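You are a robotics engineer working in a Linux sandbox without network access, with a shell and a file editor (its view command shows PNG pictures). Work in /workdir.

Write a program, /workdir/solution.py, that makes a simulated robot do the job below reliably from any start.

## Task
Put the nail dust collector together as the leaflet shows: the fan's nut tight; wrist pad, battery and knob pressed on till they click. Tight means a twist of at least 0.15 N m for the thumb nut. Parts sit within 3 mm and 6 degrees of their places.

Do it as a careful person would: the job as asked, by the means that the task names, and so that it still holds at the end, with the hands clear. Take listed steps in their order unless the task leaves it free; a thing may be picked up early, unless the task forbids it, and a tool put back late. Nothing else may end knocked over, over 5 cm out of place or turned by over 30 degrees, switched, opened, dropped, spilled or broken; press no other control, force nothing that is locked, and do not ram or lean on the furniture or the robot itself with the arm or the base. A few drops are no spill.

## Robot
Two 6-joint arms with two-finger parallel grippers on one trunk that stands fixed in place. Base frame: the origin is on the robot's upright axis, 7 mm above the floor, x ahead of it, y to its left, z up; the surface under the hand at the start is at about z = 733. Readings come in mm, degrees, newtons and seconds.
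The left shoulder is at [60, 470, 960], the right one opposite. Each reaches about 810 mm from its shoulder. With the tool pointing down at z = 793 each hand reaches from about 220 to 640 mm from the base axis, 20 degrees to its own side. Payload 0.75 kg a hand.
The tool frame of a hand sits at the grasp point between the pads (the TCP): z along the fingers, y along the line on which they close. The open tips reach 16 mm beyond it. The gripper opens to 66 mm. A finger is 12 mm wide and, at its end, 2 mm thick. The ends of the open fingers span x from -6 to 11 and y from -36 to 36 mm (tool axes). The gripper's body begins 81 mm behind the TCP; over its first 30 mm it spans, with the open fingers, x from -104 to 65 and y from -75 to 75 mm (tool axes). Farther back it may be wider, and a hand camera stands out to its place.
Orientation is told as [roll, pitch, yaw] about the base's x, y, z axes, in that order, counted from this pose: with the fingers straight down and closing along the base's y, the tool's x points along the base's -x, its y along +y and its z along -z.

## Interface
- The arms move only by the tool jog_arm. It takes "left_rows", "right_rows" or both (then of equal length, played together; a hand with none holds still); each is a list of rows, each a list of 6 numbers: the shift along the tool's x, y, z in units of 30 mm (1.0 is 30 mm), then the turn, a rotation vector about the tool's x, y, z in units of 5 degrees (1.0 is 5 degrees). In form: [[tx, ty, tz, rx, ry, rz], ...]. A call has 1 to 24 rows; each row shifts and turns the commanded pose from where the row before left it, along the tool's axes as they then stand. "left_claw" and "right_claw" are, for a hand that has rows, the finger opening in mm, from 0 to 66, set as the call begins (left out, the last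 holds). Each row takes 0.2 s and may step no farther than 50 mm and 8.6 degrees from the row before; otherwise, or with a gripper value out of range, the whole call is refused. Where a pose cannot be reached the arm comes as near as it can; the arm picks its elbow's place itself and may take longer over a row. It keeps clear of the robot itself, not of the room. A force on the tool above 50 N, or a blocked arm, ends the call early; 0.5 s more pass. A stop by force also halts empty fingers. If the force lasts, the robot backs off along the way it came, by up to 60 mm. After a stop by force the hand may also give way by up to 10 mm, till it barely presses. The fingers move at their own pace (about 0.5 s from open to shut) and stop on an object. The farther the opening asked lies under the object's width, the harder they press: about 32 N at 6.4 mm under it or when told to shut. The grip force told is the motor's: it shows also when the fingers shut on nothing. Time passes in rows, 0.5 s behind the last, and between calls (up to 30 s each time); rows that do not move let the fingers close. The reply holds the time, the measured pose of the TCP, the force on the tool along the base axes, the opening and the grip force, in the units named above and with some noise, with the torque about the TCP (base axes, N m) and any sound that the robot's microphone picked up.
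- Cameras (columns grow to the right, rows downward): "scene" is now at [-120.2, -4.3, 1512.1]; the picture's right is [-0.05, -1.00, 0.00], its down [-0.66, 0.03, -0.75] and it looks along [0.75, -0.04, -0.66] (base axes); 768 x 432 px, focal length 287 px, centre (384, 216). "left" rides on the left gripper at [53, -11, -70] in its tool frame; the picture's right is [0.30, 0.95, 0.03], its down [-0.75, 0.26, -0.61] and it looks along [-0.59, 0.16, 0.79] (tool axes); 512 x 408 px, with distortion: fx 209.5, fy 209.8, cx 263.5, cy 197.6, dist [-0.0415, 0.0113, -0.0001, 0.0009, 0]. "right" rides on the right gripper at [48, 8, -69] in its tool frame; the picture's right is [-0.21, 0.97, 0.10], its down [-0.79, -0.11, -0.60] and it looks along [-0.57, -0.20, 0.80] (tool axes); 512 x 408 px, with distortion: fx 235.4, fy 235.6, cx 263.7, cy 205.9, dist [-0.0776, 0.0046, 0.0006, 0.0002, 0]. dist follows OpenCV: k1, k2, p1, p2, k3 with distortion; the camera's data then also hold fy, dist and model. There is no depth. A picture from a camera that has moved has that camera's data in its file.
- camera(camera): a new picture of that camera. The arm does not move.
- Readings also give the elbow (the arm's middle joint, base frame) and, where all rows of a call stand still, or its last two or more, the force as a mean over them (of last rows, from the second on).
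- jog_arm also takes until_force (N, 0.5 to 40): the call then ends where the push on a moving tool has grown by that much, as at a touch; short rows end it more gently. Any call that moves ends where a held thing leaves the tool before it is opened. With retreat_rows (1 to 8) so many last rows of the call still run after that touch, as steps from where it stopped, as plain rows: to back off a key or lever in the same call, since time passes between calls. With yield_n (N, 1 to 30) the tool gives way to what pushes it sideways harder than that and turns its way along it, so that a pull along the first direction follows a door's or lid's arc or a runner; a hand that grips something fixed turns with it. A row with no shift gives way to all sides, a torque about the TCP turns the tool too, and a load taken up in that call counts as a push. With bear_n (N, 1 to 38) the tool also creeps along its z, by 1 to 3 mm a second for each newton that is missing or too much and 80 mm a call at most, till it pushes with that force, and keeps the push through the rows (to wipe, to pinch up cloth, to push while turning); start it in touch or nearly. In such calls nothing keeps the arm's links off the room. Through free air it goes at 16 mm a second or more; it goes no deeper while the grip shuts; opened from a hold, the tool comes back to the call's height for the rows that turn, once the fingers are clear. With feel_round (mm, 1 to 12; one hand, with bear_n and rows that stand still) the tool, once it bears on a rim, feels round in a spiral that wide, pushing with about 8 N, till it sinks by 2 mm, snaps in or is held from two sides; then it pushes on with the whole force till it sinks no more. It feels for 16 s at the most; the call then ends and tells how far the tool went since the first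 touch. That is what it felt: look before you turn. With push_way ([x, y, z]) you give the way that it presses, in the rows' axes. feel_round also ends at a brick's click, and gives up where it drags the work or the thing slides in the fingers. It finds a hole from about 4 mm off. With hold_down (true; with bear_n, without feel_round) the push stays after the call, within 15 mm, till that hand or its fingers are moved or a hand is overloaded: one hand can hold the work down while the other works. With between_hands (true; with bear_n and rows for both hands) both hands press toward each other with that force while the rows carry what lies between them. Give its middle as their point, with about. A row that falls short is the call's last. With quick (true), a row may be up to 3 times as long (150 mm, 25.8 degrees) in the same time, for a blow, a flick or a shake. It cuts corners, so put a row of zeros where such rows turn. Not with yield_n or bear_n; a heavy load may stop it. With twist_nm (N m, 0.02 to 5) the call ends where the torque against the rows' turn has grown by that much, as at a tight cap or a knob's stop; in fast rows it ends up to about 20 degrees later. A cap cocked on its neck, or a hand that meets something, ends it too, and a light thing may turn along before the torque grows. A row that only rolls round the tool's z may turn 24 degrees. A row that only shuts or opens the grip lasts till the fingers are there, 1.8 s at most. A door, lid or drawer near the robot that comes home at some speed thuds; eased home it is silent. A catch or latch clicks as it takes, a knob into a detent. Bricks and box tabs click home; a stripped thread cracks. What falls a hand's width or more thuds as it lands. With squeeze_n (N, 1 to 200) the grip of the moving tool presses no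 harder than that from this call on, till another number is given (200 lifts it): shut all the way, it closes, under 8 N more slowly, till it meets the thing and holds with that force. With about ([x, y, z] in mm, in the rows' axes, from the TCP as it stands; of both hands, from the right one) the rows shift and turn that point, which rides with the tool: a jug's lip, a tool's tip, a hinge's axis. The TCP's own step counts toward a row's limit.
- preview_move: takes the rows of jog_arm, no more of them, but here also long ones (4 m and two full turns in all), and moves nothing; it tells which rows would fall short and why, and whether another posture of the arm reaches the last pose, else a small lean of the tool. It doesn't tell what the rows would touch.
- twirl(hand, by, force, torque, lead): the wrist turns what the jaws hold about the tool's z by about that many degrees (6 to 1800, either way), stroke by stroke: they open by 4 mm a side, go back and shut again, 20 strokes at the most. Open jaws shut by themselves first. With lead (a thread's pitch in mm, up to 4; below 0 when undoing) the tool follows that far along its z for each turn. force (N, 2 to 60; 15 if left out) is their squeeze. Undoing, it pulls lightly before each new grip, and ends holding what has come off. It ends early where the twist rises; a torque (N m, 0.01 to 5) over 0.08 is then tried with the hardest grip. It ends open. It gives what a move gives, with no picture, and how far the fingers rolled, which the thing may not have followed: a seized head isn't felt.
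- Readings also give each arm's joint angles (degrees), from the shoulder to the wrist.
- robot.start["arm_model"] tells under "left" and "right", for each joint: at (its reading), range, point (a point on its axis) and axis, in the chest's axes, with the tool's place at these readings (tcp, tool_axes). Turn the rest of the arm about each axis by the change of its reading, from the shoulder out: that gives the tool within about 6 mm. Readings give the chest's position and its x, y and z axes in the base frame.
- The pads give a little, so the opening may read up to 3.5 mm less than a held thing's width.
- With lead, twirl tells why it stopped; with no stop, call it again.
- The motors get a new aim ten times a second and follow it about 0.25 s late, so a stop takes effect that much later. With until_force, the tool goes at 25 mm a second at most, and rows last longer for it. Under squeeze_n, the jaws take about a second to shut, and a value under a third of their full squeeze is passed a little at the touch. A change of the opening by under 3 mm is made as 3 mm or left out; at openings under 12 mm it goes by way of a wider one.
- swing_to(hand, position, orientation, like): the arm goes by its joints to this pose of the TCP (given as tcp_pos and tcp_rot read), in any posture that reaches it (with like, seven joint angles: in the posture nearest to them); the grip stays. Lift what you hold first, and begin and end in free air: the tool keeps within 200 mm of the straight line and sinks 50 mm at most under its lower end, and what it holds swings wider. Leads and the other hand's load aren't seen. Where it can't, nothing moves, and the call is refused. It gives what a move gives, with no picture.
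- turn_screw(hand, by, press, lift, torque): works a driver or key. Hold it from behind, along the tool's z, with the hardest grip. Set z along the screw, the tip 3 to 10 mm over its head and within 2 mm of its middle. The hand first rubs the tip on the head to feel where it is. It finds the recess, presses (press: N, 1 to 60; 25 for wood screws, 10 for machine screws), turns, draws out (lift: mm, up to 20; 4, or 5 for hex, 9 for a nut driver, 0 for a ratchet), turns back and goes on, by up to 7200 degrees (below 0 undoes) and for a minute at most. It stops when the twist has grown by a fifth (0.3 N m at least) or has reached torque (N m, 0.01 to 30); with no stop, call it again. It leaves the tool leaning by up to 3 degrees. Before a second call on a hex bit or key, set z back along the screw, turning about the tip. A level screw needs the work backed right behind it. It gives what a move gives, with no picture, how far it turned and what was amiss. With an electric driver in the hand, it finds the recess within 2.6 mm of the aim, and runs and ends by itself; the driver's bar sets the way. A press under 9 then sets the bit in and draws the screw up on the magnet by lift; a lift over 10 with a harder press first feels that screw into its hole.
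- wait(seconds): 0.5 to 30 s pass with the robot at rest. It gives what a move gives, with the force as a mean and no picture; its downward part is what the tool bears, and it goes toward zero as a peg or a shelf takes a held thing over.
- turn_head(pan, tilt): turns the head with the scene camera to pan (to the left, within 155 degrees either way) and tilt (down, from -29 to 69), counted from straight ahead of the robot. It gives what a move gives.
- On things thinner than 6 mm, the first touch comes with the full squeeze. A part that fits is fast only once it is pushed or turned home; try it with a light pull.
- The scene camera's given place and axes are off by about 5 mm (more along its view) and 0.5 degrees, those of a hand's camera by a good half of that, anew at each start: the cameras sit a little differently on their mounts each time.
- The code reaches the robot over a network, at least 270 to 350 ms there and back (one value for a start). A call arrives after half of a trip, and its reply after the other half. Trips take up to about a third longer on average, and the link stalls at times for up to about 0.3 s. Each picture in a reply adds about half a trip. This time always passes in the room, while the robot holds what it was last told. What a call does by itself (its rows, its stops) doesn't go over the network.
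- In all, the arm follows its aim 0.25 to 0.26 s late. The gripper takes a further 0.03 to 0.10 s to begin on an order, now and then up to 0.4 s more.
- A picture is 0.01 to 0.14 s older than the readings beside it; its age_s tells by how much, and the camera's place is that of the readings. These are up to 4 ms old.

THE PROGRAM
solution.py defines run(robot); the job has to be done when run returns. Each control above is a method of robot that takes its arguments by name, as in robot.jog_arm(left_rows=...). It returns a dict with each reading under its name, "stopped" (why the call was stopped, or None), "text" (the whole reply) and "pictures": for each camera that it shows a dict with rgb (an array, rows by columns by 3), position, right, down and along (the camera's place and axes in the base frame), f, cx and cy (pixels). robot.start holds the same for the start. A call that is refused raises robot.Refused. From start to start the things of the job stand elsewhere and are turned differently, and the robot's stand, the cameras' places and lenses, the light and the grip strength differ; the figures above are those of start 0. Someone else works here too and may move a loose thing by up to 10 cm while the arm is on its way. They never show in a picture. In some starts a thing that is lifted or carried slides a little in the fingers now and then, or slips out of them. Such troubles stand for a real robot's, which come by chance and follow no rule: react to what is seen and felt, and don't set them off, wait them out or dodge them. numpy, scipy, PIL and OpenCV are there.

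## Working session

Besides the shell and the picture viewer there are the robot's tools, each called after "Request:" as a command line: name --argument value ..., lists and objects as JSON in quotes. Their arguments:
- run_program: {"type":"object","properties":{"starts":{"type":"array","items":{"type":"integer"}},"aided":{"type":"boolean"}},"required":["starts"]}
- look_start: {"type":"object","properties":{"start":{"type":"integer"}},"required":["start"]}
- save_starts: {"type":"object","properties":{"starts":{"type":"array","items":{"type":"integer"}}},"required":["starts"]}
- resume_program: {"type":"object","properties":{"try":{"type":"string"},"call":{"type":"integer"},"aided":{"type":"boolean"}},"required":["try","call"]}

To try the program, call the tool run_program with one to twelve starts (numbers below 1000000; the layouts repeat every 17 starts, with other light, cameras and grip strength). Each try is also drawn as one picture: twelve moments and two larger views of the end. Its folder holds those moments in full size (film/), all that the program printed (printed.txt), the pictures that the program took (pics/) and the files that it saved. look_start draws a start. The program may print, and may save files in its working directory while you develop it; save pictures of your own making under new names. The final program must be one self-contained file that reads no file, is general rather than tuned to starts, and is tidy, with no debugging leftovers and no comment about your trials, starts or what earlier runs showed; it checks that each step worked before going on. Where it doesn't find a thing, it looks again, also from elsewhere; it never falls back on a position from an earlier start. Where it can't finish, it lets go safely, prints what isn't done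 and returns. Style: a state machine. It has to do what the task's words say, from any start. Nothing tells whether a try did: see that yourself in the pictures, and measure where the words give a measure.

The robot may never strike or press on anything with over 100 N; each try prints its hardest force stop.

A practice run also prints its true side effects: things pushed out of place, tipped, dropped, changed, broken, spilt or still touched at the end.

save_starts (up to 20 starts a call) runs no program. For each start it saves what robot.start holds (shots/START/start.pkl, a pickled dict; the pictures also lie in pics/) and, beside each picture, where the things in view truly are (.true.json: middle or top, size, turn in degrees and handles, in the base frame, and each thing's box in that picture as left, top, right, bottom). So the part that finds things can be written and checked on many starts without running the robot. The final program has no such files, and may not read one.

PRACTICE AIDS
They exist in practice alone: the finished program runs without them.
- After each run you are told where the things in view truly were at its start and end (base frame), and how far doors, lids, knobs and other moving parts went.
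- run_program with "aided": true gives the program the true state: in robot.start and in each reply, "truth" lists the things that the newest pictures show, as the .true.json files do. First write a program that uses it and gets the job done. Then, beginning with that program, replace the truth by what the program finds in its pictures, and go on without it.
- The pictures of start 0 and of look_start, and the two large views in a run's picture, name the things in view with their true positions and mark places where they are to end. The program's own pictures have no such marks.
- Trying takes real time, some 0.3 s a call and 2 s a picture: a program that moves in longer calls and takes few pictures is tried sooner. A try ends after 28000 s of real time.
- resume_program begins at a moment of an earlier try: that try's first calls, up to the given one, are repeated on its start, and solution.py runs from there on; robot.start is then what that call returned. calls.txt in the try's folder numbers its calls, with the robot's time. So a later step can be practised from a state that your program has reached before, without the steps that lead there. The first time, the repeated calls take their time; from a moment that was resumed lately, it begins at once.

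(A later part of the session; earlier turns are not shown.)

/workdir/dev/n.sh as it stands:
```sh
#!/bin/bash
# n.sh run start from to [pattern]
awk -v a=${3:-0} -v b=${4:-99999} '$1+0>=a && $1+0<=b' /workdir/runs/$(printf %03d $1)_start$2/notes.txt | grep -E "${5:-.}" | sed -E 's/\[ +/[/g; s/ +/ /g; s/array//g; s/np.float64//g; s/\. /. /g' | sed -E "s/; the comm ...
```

```bash
cd /workdir/dev && P="down|felt|bear|roll|strained|check [0-9]|SETB|recognise (base|nut)|nut at|^[0-9]+ \["; W=125 ./n.sh 16 3 100 999 "$P"; echo;  W=125 ./n.sh 16 7 90 260 "$P"; echo;  W=125 ./n.sh 16 10 80 260 "$P|track|relay"
```

```text
110 down [-0.5 0 9.1 -0.6 0.2 -45.2] (T([-38.6, 11.3, 55.6]), -126.0, 0)
117 check 0.77 74 [-1.7 0.9 3.4 -0.9 0 0 ] (T([-38.6, 11.3, 55.6]), -124.0, 0)
119 nut at 0.78 [0 0 49.2]
128 roll 165 {'twist_nm': 0.1} 164.48 [-4. -14. 4.] 24.10 
128 [-1. 1.6 0.7] (T([-38.5, 10.9, 54.6]), -93.0, 0) 4.00 [441.0, -115.0, 770.0]
131 nut at 0.84 [-0.2 -0.2 48. ]
135 roll 165 {'twist_nm': 0.1} 164.40 [15. -14. 0.] 23.10 
135 [-1.6 -0.4 1.6] (T([-38.5, 10.9, 52.5]), -56.0, 0) 4.00 [439.0, -115.0, 770.0]
138 nut at 0.80 [-0.2 -0.2 46.7]
143 roll 165 {'twist_nm': 0.1} 164.43 [11. -20 4.] 23.40 
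143 [-0.2 -1. 2. ] (T([-38.6, 11.3, 52.5]), -11.0, 0) 3.00 [438.0, -114.0, 770.0]
146 nut at 0.75 [-0.1 -0.2 45.8]
150 roll 165 {'twist_nm': 0.1} 164.60 [10 -18. 1.] 23.40 
150 [0.5 0.5 0 ] (T([-38.6, 11.3, 50.5]), 34.0, 0) 3.00 [437.0, -115.0, 770.0]
153 nut at 0.75 [-0.1 -0.1 44.6]
160 roll 165 {'twist_nm': 0.1} 164.97 [9. 6. -5.] 23.40 
160 [-0.9 0.7 0 ] (T([-38.4, 12. , 49.4]), 77.0, 0) 4.00 [436.0, -116.0, 770.0]
163 nut at 0.77 [-0.1 -0.2 43.5]
168 roll 165 {'twist_nm': 0.1} 164.93 [9. -14. 3.] 23.40 
168 [-1. -1.6 1.2] (T([-38.5, 12.3, 48.4]), 123.0, 0) 3.00 [433.0, -115.0, 770.0]
171 nut at 0.73 [0 -0.1 42.5]
179 roll 165 {'twist_nm': 0.1} 3.60 [-15. -14. -13.] 23.10 | stopped in row 13 (right hand): the torque grew by the amount as
180 [1.2 -0.9 1.4] (T([-38. , 11.8, 48.4]), -21.0, 0) -4.00 [430.0, -120.0, 770.0]
183 recognise base 0.44 168 319 [435.2 -122.6 0.4 0 0.2 -4.7] moved 5.69
183 SETBACK the collector is not where it was
207 recognise base 0.00 0 290 [410.5 -128.4 0 0 0 180 ] moved 29.90
207 SETBACK the collector is not where it was

103 down [-0.2 -0.1 11.4 2.6 0.3 179.6] (T([-37.3, 12.5, 60 ]), -54.0, 3)
104 bear 5 {'feel_round': 4} [6.1 -12.1 5.8] 
105 felt [2.2 8.6 7.5 4. 1.1 178.5] (T([-37.5, 11.8, 55.9]), -54.0, 0)
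112 check 0.17 76 [-0.1 -0.4 -0.1 0.2 0 0 ] (T([-38.5, 12.2, 55.9]), -52.0, 0)
117 nut at 0.25 [-1.1 0.2 47.3]
124 roll 165 {'twist_nm': 0.1} 35.28 [4. -5. -5.] 22.90 | stopped in row 14 (right hand): the torque grew by the amount asked
125 [-1.7 -3.9 2.3] (T([-37.5, 12.2, 54.8]), 110.0, 0) 111.00 [375.0, -91.0, 772.0]
128 nut at 0.82 [-0.2 0 48.7]
134 strained [0.8 1.7 12.8] [0.3 0.3 -0.4]
135 roll -116.69 {'twist_nm': 0.26} -116.80 [24. -16. 3.] 23.30 
135 [-0.5 -1.7 0.2] (T([-37.8, 11.2, 54.8]), 74.0, 0) 111.00 [375.0, -91.0, 772.0]
140 check 0.69 75 [-1.8 0.2 2.8 0.1 0.4 0 ] (T([-38.8, 11.6, 54.8]), 74.0, 0)
179 down [-0.7 -0.8 7.1 -0.5 1.7 0.2] (T([-38. , -0.9, 64.2]), 0.0, 2)
180 bear 5 {'feel_round': 4} [1.5 -1.8 -1.1] | stopped in row 4 (left hand): it sank and bears again, or is held from two sid
181 felt [-3.7 -0.3 0 1.3 2.3 1.9] (T([-38.2, -4.2, 60 ]), 0.0, 3)
187 check 0.84 282 [-0.3 1.3 2.5 3. -0.2 -1.5] (T([-38.2, -4.2, 60 ]), 0.0, 3)
222 down [0.3 -1.3 29. 0.6 0.1 -0.1] (T([-37.7, 5.6, 97.3]), -179.0, 0)
227 bear 5 {'feel_round': 4} [4.1 2.6 3.6] 
228 felt [-7.1 4.5 2.6 0.6 -0.1 0.5] (T([-39.9, 11.7, 72.4]), -180.0, 1)
246 down [0.4 -0.5 40.4 -1.4 -0.6 0.1] (T([-31.9, 9.5, 109.7]), -179.0, 2)
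247 bear 5 {'feel_round': 4} [1.8 3. 4.3] | stopped in row 4 (right hand): it sank and bears again, or is held from two sides
248 felt [6.5 -0.3 31.1 -1.3 -1.6 -0.2] (T([-25.9, 10.5, 100.4]), -180.0, 3)
258 down [0.6 -1.3 37.7 -0.1 -0.3 0.1] (T([-32.5, 5.3, 106.6]), -180.0, 4)
259 bear 5 {'feel_round': 4} [0.6 -0.4 0.5] | stopped in row 4 (right hand): it sank and bears again, or is held from two sid
260 felt [1.4 3.7 31.8 1.1 1. 0.6] (T([-31.5, 10.5, 101.4]), -179.0, 10)

82 track base 0.76 313 new 0.89 131 [0.3 0.2 -0.1 0 0 -0.1] [0.1 0.1 -0.1 0.2 0 0.1]
96 down [-0.4 0.1 25.6 0.3 0.8 -58.1] (T([-39.5, 11.5, 57.8]), -110.0, 1)
105 track base 0.77 185 new 0.77 185 [-0.1 0 0 0 0 0 ] [0 0.1 -0.2 0.2 0 0 ]
105 check 0.70 161 [-0.1 0.3 -0.6 -0.2 0.3 0.2] (T([-38.4, 11.6, 31.5]), -111.0, 0)
110 recognise nut 0.88 74 74 [484.4 138.2 3.3 0.7 0 0 ] moved 8.35
114 track nut 0.77 150 new 0.74 76 [0.2 0.3 -0.4 0.7 -1. 0 ] [-0.3 0.1 -0.2 0 0 0 ]
114 relay inf inf 108
114 SETBACK no grasp reaches it
118 recognise nut 0.42 76 76 [484. 137.6 4.9 -0.1 -0.1 0 ] moved 8.08
118 SETBACK not found
123 recognise nut 0.43 76 76 [483.9 137.5 4.8 -0.2 -0.1 0 ] moved 8.00
123 SETBACK not found
128 recognise nut 0.41 75 75 [483.7 137.9 4.7 0 -0.1 0 ] moved 7.71
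128 SETBACK not found
```

```bash
cd /workdir; ls; ls dev src; wc -l src/*.py; cat dev/build.py; cat dev/hook.py
```

```text
dev
pics
runs
shots
solution.py
src
start0
dev:
an4.py
an5.py
an6.py
an7.py
an8.py
ba1.py
ba2.py
ba3.pkl
ba3.py
ba4.pkl
build.py
cal1.py
cal3.pkl
cams3.pkl
click1.py
dv.py
e1.py
e2.py
e3.py
e4.py
e5.py
e6.py
ed.py
ex1.py
ex2.py
ex3.py
ex4.py
ex5.py
ex6.py
ex_lib.py
fing.py
fr1.py
hook.py
kin.pkl
lay.py
lf1.py
mk.py
n.sh
q1.py
q2.py
q3.py
q4.py
q5.py
q6.py
rot1.py
rot2.py
rotT.pkl
sc1.py
sol.py
sv1.py
t_ins.py
t_rep.py
t_survey.py
tl.py
vis0.py

src:
a_geometry.py
b_outline.py
c_parts.py
d_vision.py
e_calibration.py
f_arm.py
g_bench.py
h_planner.py
i_job.py
  130 src/a_geometry.py
   74 src/b_outline.py
  191 src/c_parts.py
  173 src/d_vision.py
  172 src/e_calibration.py
  169 src/f_arm.py
  123 src/g_bench.py
  162 src/h_planner.py
  404 src/i_job.py
 1598 total
import glob,sys,re
src=''.join(open(f).read() for f in sorted(glob.glob('/workdir/src/*.py')))
open('/workdir/dev/sol.py','w').write(src+'\ndef note(*a): pass\ndef keep(*a): pass\n')
if sys.argv[1:]==['final']: open('/workdir/solution.py','w').write(re.sub(r'.*#DEV\n','',src))
elif len(sys.argv)>1: open('/workdir/solution.py','w').write(src+''.join('\n\n'+open('/workdir/dev/'+f).read() for f in sys.argv[1:]))
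import pickle, time, traceback
np.set_printoptions(precision=1, suppress=True, linewidth=200)
LOG, NOTES, TRUTH = [], [], {}
def note(*a):
    NOTES.append('%d ' % (len(LOG) - 1) + ' '.join('%.2f' % x if isinstance(x, float) else str(x) for x in a))
def keep(*a): LOG[-1][2].setdefault('marks', []).append(a)
def true(name): return next((t for n, t in TRUTH.items() if name.split()[0] in n.split() and 'board' not in n), None)
def true_rel(name, host='base'):
    t, b = true(name), true(host)
    if not t or not b: return None
    s = true('base')['size'][0] / 208
    return 'TRUE', spin(2, -b['yaw']) @ (np.array(t['centre']) - [*b['centre'][:2], b['foot_top_z'][0]]) / s, (t['yaw'] - b['yaw'] + 180) % 360 - 180, t['tilt']
class Tap:
    def __init__(s, r): s.r = r; s.start = r.start; s.Refused = r.Refused; s.add('start', {}, r.start)
    def add(s, n, k, o):
        LOG.append((n, k, o))
        for t in o.get('truth') or (): TRUTH[t['name']] = t
    def __getattr__(s, n):
        def f(**k):
            try: o = getattr(s.r, n)(**k)
            except s.Refused as e: note('REFUSED', n, e); raise
            s.add(n, k, o); return o
        return f
main = run
def run(robot):
    t = time.process_time()
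    try: main(Tap(robot))
    except Exception: note(traceback.format_exc()); print(traceback.format_exc()[-600:])
    note('cpu', time.process_time() - t)
    pickle.dump(LOG, open('log.pkl', 'wb')); pickle.dump(STATES, open('states.pkl', 'wb')); open('notes.txt', 'w').write('\n'.join(NOTES) + '\n')
import io, zlib
STATES = {}
class P(pickle.Pickler):
    def persistent_id(s, o):
        if isinstance(o, Tap): return 'robot'
        if isinstance(o, type) and globals().get(o.__name__) is o: return o.__name__
        if isinstance(o, np.ndarray) and o.ndim == 3 and o.shape[0] > 400 and o.shape[1] > 400: return 'rgb'
def snapshot(job, state):
    b = io.BytesIO(); P(b).dump((job, state.__name__, TRUTH)); STATES[len(LOG) - 1, state.__name__] = zlib.compress(b.getvalue(), 1)
def restore(robot, folder, call, state):
    class U(pickle.Unpickler):
        def persistent_load(s, i): return robot if i == 'robot' else None if i == 'rgb' else globals()[i]
    job, state, truth = U(io.BytesIO(zlib.decompress(pickle.load(open(f'/workdir/runs/{folder}/states.pkl', 'rb'))[call, state]))).load()
    TRUTH.update(truth); job.pictures = []
    return job
```

```bash
cd /workdir; cat src/a_geometry.py src/b_outline.py src/c_parts.py
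```

```text
"""Puts the nail dust collector together with two arms.

The scene camera finds the parts, the hand cameras measure them by fitting edge
models, and a state machine (class Job) takes them to their seats in the order of
the leaflet. Lengths are in mm, angles in degrees, and poses are 4 x 4 matrices.
"""
import itertools
import math
from collections import Counter, namedtuple

import cv2
import numpy as np


# ---------------------------------------------------------------- geometry

UP = np.array([0.0, 0.0, 1.0])


def shift(x=0.0, y=0.0, z=0.0):
    pose = np.eye(4)
    pose[:3, 3] = x, y, z
    return pose


def turn(x=0.0, y=0.0, z=0.0):
    """The pose that turns by the rotation vector (x, y, z)."""
    pose = np.eye(4)
    pose[:3, :3] = cv2.Rodrigues(np.radians([x, y, z]))[0]
    return pose


def nudge(step):
    """The pose of a six-vector: a shift and a rotation vector."""
    pose = turn(*step[3:])
    pose[:3, 3] = step[:3]
    return pose


def inverse(pose):
    back = np.zeros(pose.shape)
    back[..., :3, :3] = pose[..., :3, :3].swapaxes(-1, -2)
    back[..., :3, 3:] = -back[..., :3, :3] @ pose[..., :3, 3:]
    back[..., 3, 3] = 1
    return back


def between(first, second):
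    """The six-vector that leads from the first pose to the second, in the first one's axes."""
    step = inverse(first) @ second
    return np.r_[step[:3, 3], np.degrees(cv2.Rodrigues(step[:3, :3])[0].ravel())]


def place(pose, points):
    return np.asarray(points, float) @ pose[:3, :3].T + pose[:3, 3]


def scaled(pose, scale):
    pose = pose.copy()
    pose[..., :3, 3] *= scale
    return pose


def length(vectors):
    return np.linalg.norm(vectors, axis=-1)


def unit(vectors):
    return vectors / (length(vectors)[..., None] + 1e-9)


def bearing(vector):
    return np.degrees(np.arctan2(vector[1], vector[0]))


def arccos(value):
    return np.degrees(np.arccos(np.clip(value, -1, 1)))


def ring(count):
    """Unit vectors spread evenly round the z axis."""
    angles = np.arange(count) * 2 * np.pi / count
    return np.c_[np.cos(angles), np.sin(angles), np.zeros(count)]


def lattice(low, high, pitch):
    """Points that fill a box, its corners included."""
    axes = [np.linspace(a, b, math.ceil((b - a) / pitch) + 1) for a, b in zip(low, high)]
    return np.stack(np.meshgrid(*axes, indexing='ij'), -1).reshape(-1, len(low))


class Box:
    def __init__(self, low, high):
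        self.low, self.high = np.array(low, float), np.array(high, float)

    def distance(self, points):
        beyond = np.maximum(self.low - points, points - self.high)
        return length(np.maximum(beyond, 0)) + np.minimum(beyond.max(-1), 0)

    def hides(self, points, eye):
        rays = np.where(np.abs(eye - points) < 1e-6, 1e-6, eye - points)
        a, b = (self.low + 0.4 - points) / rays, (self.high - 0.4 - points) / rays
        return np.maximum(np.minimum(a, b).max(1), 0) < np.minimum(np.maximum(a, b).min(1), 1)

    def cloud(self):
        return lattice(self.low, self.high, 20)


class Drum:
    """An upright cylinder."""

    def __init__(self, radius, bottom, top, x=0.0, y=0.0):
        self.radius, self.bottom, self.top, self.axis = radius, bottom, top, np.array([x, y])

    def distance(self, points):
        beyond = np.c_[length(points[:, :2] - self.axis) - self.radius,
                       np.maximum(self.bottom - points[:, 2], points[:, 2] - self.top)]
        return length(np.maximum(beyond, 0)) + np.minimum(beyond.max(-1), 0)

    def hides(self, points, eye):
        rays = np.where(np.abs(eye - points) < 1e-6, 1e-6, eye - points)
        a, b = ((z - points[:, 2]) / rays[:, 2] for z in (self.bottom + 0.4, self.top - 0.4))
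        enter, leave = np.maximum(np.minimum(a, b), 0), np.minimum(np.maximum(a, b), 1)
        start, along = points[:, :2] - self.axis, rays[:, :2]
        nearest = np.clip(-(start * along).sum(1) / (along ** 2).sum(1), enter, leave)
        return (enter < leave) & (length(start + along * nearest[:, None]) < self.radius - 0.4)

    def cloud(self):
        disc = np.vstack([ring(12) * self.radius, ring(5) * self.radius / 2])
        return np.vstack([disc + [*self.axis, z] for z in (self.bottom, self.top)])


# ---------------------------------------------------------------- edge models

# How the inner side of an edge differs from the outer one, as weights on log(red, green, blue).
ANY, DARK, LIGHT, TEAL, YELLOW, PINK, BLUE = range(7)
TINTS = np.array([[0, 0, 0], [-.2, -.2, -.2], [.2, .2, .2], [-1, .9, .1], [.5, .5, -1],
                  [1.1, -1.8, .7], [-.3, -.7, 1]], np.float32)


class Shape:
    """Sampled edges of a thing, and solids that fill it. Edges run anticlockwise round their inner side."""

    def __init__(self, *solids, envelopes=()):
        self.opaque, self.solids = solids, solids + envelopes
        self.samples = np.zeros((0, 15))
        self.fine = False  # edges added while this is set show only from near by

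    def add(self, points, tangents, tint=ANY, radius=0.0, quadrant=np.zeros(6)):
        """With a radius, the edge is the contour of a cylinder round the points, within that quadrant."""
        rows = np.full((len(points), 15), float(self.fine))
        rows[:, :3], rows[:, 3:6], rows[:, 6], rows[:, 7], rows[:, 8:14] = points, tangents, tint, radius, quadrant
        self.samples = np.vstack([self.samples, rows])

    def line(self, start, end, count, *look):
        start, end = np.array(start, float), np.array(end, float)
        shares = (np.arange(count) + 0.75) / (count + 0.5)
        self.add(start + shares[:, None] * (end - start), unit(end - start), *look)

    def rectangle(self, centre, half, counts, tint=ANY):
        corners = np.array([[-1, -1, 0], [1, -1, 0], [1, 1, 0], [-1, 1, 0]]) * [*half, 0] + centre
        for i in range(4):
            self.line(corners[i], corners[(i + 1) % 4], counts[i % 2], tint)

    def circle(self, centre, radius, count, *look):
        self.add(ring(count) * radius + centre, np.cross([0, 0, 1], ring(count)), *look)

    def rod(self, start, end, count, *look):
        self.line(start, end, count, *look)
        self.line(end, start, count, *look)

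    def rounded_box(self, low, high, radius, counts, tint=ANY, underside=True):
        ends = {-1: np.array(low, float) + radius, 1: np.array(high, float) - radius}
        for i, side_j, side_k in itertools.product(range(3), (-1, 1), (-1, 1)):
            j, k = (i + 1) % 3, (i + 2) % 3
            quadrant = np.r_[side_j * np.eye(3)[j], side_k * np.eye(3)[k]]
            if underside or min(quadrant[2], quadrant[5]) >= 0:
                start, end = ends[-1].copy(), ends[1].copy()
                start[[j, k]] = end[[j, k]] = ends[side_j][j], ends[side_k][k]
                self.rod(start, end, counts[i], tint, radius, quadrant)

    def hides(self, points, eye):
        return np.any([solid.hides(points, eye) for solid in self.solids], 0)

    def distance(self, points):
        return np.min([solid.distance(points) for solid in self.solids], 0)

    def cloud(self):
        return np.vstack([solid.cloud() for solid in self.solids])

    def seen_from(self, pose, eye):
        """Points, tangents and tints of the edges that show from the eye when the shape is at the pose."""
        eye = place(inverse(pose), eye)
        points, tangents, tints, radii, first, second, fine = np.split(self.samples, [3, 6, 7, 8, 11, 14], 1)
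        toward = eye - points
        toward -= tangents * (toward * tangents).sum(1, keepdims=True)
        sine = np.minimum(radii / (length(toward)[:, None] + 1e-9), 1)
        outward = unit(toward) * sine + np.cross(tangents, unit(toward)) * np.sqrt(1 - sine ** 2)
        points = points + outward * radii
        shown = ((outward * first).sum(1) >= 0) & ((outward * second).sum(1) >= 0) & (sine[:, 0] < 0.8)
        shown &= (fine[:, 0] == 0) | (length(eye) < 550)
        for solid in self.opaque:
            shown &= ~solid.hides(points + 0.45 * outward * radii, eye)
        return place(pose, points[shown]), tangents[shown] @ pose[:3, :3].T, tints[shown, 0].astype(int)


# ---------------------------------------------------------------- the parts

# Sections of the finger on the tool's +y side: z, least and most x, least and most y beyond the pad.
FINGER = ((16.2, -1.7, 7.9, 0, 2.9), (-20, -15, 15, 3, 19), (-32, -19.5, 18, 4.5, 25), (-64, -22, 19, 5, 36))
PAD_MIDDLE, PAD_HALF, TIP = 3.0, 4.8, 16.2

# Places on the base, whose x runs toward the console and whose y toward the battery.
FAN = (-38.5, 11.5)
WELL = (65.5, 34.6)
PIN = (65.5, -34.7)
BOARD = 5.5  # thickness of the two boards on the table


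def base_shape():
    shape = Shape(Box((-103, -77.5, 0), (103, 77.5, 16.8)), Box((30.2, -71.8, 0), (99.7, 71.8, 39.9)),
                  Drum(3, 17, 53.5, *FAN), Drum(2.5, 40, 49.5, *PIN))
    shape.rounded_box((FAN[0] - 51.8, FAN[1] - 51.8, 17.1), (FAN[0] + 51.8, FAN[1] + 51.8, 22.5), 0.1, (22, 22, 2), DARK)
    shape.rectangle((*WELL, 40.4), (20.5, 12.8), (12, 8), DARK)
    shape.circle((*FAN, 21.8), 19.8, 30, LIGHT)
    shape.circle((*FAN, 53.5), 2.9, 8)
    shape.rod((*FAN, 25), (*FAN, 51), 5, ANY, 3.8)
    shape.circle((*PIN, 49.5), 2.8, 8)
    shape.rod((*PIN, 40.4), (*PIN, 49.5), 3, ANY, 2.8)
    shape.rounded_box((29.7, -72.4, 13.3), (100.2, 72.4, 40.4), 3.8, (14, 28, 3), underside=False)
    shape.rounded_box((-104, -78.2, -2), (104, 78.2, 17.1), 3.6, (30, 24, 2), PINK, underside=False)
    return shape


def rotor_shape():
    shape = Shape(Drum(16.3, 0, 19.2), envelopes=(Drum(44.7, 1, 10),))
    shape.circle((0, 0, 19.2), 16.2, 32)
    shape.circle((0, 0, 19.2), 4, 24, DARK)
    blade = ((17, 3, 1.2), (32, 4, 1.2), (44.7, 12.3, 1.2), (44.7, 45.9, 10.2), (32, 43.4, 10.4), (17, 45, 10.8))
    for yaw in np.arange(7) * 360 / 7:
        corners = [place(turn(z=yaw + angle), (radius, 0, z)) for radius, angle, z in blade]
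        for start, end, count in zip(corners, corners[1:], (2, 3, 5, 3, 2)):
            shape.line(start, end, count)
    return shape


def duct_shape():
    shape = Shape(Box((-60.6, -72.1, 0), (-53, 72.1, 77.2)), Box((53, -72.1, 0), (60.6, 72.1, 77.2)),
                  Box((-60.6, 64.5, 0), (60.6, 72.1, 77.2)), Box((-60.6, -72.1, 0), (60.6, -41.5, 77.2)),
                  envelopes=(Box((-54, -42, 40), (54, 65, 43.5)),))
    shape.rectangle((0, 0, 77.2), (60.6, 72.1), (26, 30))
    shape.rectangle((0, 0, 0.6), (60.6, 72.1), (14, 16))
    for x, y in itertools.product((-60.6, 60.6), (-72.1, 72.1)):
        shape.line((x, y, 0), (x, y, 77.2), 10)
    shape.rectangle((0, FAN[1], 77.2), (52.5, 52.5), (22, 22), DARK)
    shape.rectangle((0, -57.4, 77.2), (30.6, 4.9), (18, 4), DARK)
    shape.fine = True
    for bar, gap, side in itertools.product(np.arange(-3, 4) * 14.44, np.array([-1.5, -0.5, 0.5, 1.5]) * 14.44, (-1, 1)):
        shape.add([(bar + 1.3 * side, FAN[1] + gap, 44)], (0, side, 0), LIGHT)
        shape.add([(gap, FAN[1] + bar + 1.3 * side, 44)], (-side, 0, 0), LIGHT)
    return shape


def body_shape():
    """The base with the duct on it."""
    base, duct, offset = base_shape(), duct_shape(), PARTS['duct'].seat[:3, 3]
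    shape = Shape(*base.solids, *[Box(box.low + offset, box.high + offset) for box in duct.solids])
    shape.samples = np.vstack([base.samples, duct.samples[duct.samples[:, -1] == 0] + np.r_[offset, np.zeros(12)]])
    return shape


def filter_shape(tint):
    bars = [Box((-52, y - half, 0), (52, y + half, 15.5)) for y, half in ((-50, 2), (0, 3.7), (50, 2))]
    shape = Shape(Box((-52, -52, 0), (52, 52, 5.8)), *bars, *[Box((x - 2, -52, 0), (x + 2, 52, 15.5)) for x in (-50, 50)])
    shape.rounded_box((-52, -52, 0.5), (52, 52, 15.5), 0.1, (22, 22, 2), tint)
    for y in (-25.85, 25.85):
        shape.rectangle((0, y, 5.8), (-48, 22.15), (16, 7), tint)
    shape.fine = True
    for y in (-25.85, 25.85):
        shape.rectangle((0, y, 15.5), (48, 22.15), (20, 9))
    return shape


def grille_shape():
    shape = Shape(Box((-52.2, -52.2, 0), (52.2, 52.2, 4.6)), Box((-17, -2.9, 0), (17, 2.9, 15.4)))
    shape.rectangle((0, 0, 4.6), (52.2, 52.2), (30, 30))
    shape.fine = True
    for x, y in itertools.product((np.arange(12) - 5.5) * 7.7, (-27, 27)):
        shape.rectangle((x, y, 4.6), (1.9, 18.1), (1, 2), DARK)
    shape.rectangle((0, 0, 15.4), (17, 2.9), (8, 2))
    return shape


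def wheel_shape(height, tint):
    """A cylinder with chamfered ends."""
    shape = Shape(Drum(13.3, 1, height - 1), Drum(12.3, 0, height))
    shape.circle((0, 0, height), 12.3, 20)
    shape.circle((0, 0, height - 1.1), 13.4, 28, tint, 0, np.c_[ring(28) * 0 + (0, 0, 1), ring(28) - (0, 0, 1)])
    shape.circle((0, 0, 1.1), 13.4, 28, tint)
    shape.rod((0, 0, 1), (0, 0, height - 1), 4, tint, 13.4)
    return shape


def nut_shape():
    shape = wheel_shape(12.5, YELLOW)
    shape.circle((0, 0, 12.5), 3.9, 16, DARK)
    return shape


def pad_shape():
    shape = Shape(Box((-55.8, -11.5, 12.8), (55.8, 11.5, 30.2)), Box((-30, -4.3, 0), (30, 4.3, 12)))
    shape.rounded_box((-57.6, -13.3, 11), (57.6, 13.3, 32), 6, (18, 9, 5), PINK)
    return shape


def battery_shape():
    shape = Shape(Box((-18.3, -10.8, 0.7), (18.3, 10.8, 66.7)))
    shape.rounded_box((-19, -11.6, 0), (19, 11.6, 67.5), 2.5, (12, 7, 18), BLUE)
    return shape


def board_shape():
    shape = Shape(Box((-139, -146, -20), (139, 146, BOARD)))
    shape.rectangle((0, 0, BOARD), (137.5, 144.7), (28, 28), BLUE)
    return shape


def leaflet_point(across, up):
    """The point of the leaflet's face at these shares of its width and height."""
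    return np.array([420 * across - 210, 150 * up - 92, 265 * up])


def leaflet_shape():
    shape = Shape(envelopes=tuple(Box(leaflet_point(0, up) - (12, 16, 0), (222, 100, 265 * up + 45)) for up in np.arange(7) / 7))
    corners = [leaflet_point(*corner) for corner in ((0, 0), (1, 0), (1, 1), (0, 1))]
    for i in range(4):
        shape.line(corners[i], corners[(i + 1) % 4], (30, 16)[i % 2], LIGHT)
    return shape


# A way for a part to lie on a level surface: its pose over the middle of its footprint, and the
# turn about the vertical after which it looks the same again.
Rest = namedtuple('Rest', 'pose period')
# The tool's pose in the part's frame, the part's width there, and the cost of choosing this grasp.
Grasp = namedtuple('Grasp', 'pose width cost')
# seat: the pose in the host's frame; turns: the yaws that it may have there; entry: how far above the
# seat it meets its guide; hold: how it is fastened.
Part = namedtuple('Part', 'shape rests grasps host seat turns entry hold')


def grasps(point, bite, width, yaws, tilts=range(-50, 51, 10), cost=0.0, tilt_cost=1.0):
    """Grasps from above with the fingertips `bite` beyond the point, tilted about the closing line."""
    found = []
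    for yaw, tilt in itertools.product(yaws, tilts):
        sag = PAD_HALF * abs(math.sin(math.radians(tilt))) - bite * (1 - math.cos(math.radians(tilt)))
        pose = shift(*point) @ shift(z=max(sag, 0)) @ turn(z=yaw) @ turn(y=180 + tilt) @ shift(-PAD_MIDDLE, 0, bite - TIP)
        found.append(Grasp(pose, width, cost + tilt_cost * (tilt / 30) ** 2))
    return found


def upright(period):
    return [Rest(np.eye(4), period)]


def filter_part(tint, height):
    return Part(filter_shape(tint), upright(180), grasps((0, 0, 11.8), 3.7, 7.4, HALVES), 'duct', shift(0, FAN[1], height),
                HALVES, 77.2 - height, None)


ROUND, HALVES = range(0, 360, 15), (0, 180)
PARTS = {
    'base': Part(base_shape(), upright(360), grasps((*FAN, 41), 12, 7.6, (-42, -27, -12, 3, 18, 138, 153, 168, 183, 198)),
                 None, None, None, 0, None),
    'rotor': Part(rotor_shape(), upright(360 / 7), grasps((0, 0, 15.7), 3.5, 32.6, ROUND), 'base', shift(*FAN, 21.8),
                  ROUND, 31.7, None),
    'nut': Part(nut_shape(), upright(0), grasps((0, 0, 7.5), 5, 26.6, ROUND), 'base', shift(*FAN, 41), ROUND, 12.5, 'screw'),
    'duct': Part(duct_shape(), upright(360),
                 [grasp for point, width, yaws in (((56.5, -5, 65), 8, (90, 270)), ((-56.5, -5, 65), 8, (90, 270)),
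                                                   ((0, 68.1, 65), 8, HALVES), ((0, -56.5, 65), 31, HALVES))
                  for grasp in grasps(point, 12, width, yaws, range(-40, 41, 10))],
                 'base', shift(FAN[0], 0, 17.1), (0,), 5.4, None),
    'teal filter': filter_part(TEAL, 44),
    'yellow filter': filter_part(YELLOW, 59.4),
    'grille': Part(grille_shape(), upright(180), grasps((0, 0, 11), 4.2, 5.8, HALVES), 'duct', shift(0, FAN[1], 74.8),
                   HALVES, 2.4, None),
    'pad': Part(pad_shape(), upright(180), grasps((0, 0, 22), 7, 26.6, HALVES), 'duct', shift(0, -57.4, 66.2),
                HALVES, 11, 'click'),
    'battery': Part(battery_shape(), [Rest(shift(0, -33.7, 11.6) @ turn(x=-90), 180)] + upright(180),
                    grasps((0, 0, 50), 7, 38.4, (90, 270), range(-120, 121, 10), tilt_cost=0.1)
                    + grasps((0, 0, 55), 10, 23.2, HALVES), 'base', shift(*WELL, 20), (0,), 20.4, 'click'),
    'knob': Part(wheel_shape(17.4, DARK), upright(0), grasps((0, 0, 11), 6, 26.8, ROUND), 'base', shift(*PIN, 40.4),
                 ROUND, 9.1, 'click'),
}
BOARDS = {'left board': 1, 'right board': -1}
SHAPES = {'leaflet': leaflet_shape(), 'body': body_shape(), **dict.fromkeys(BOARDS, board_shape()), **{name: part.shape for name, part in PARTS.items()}}
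```

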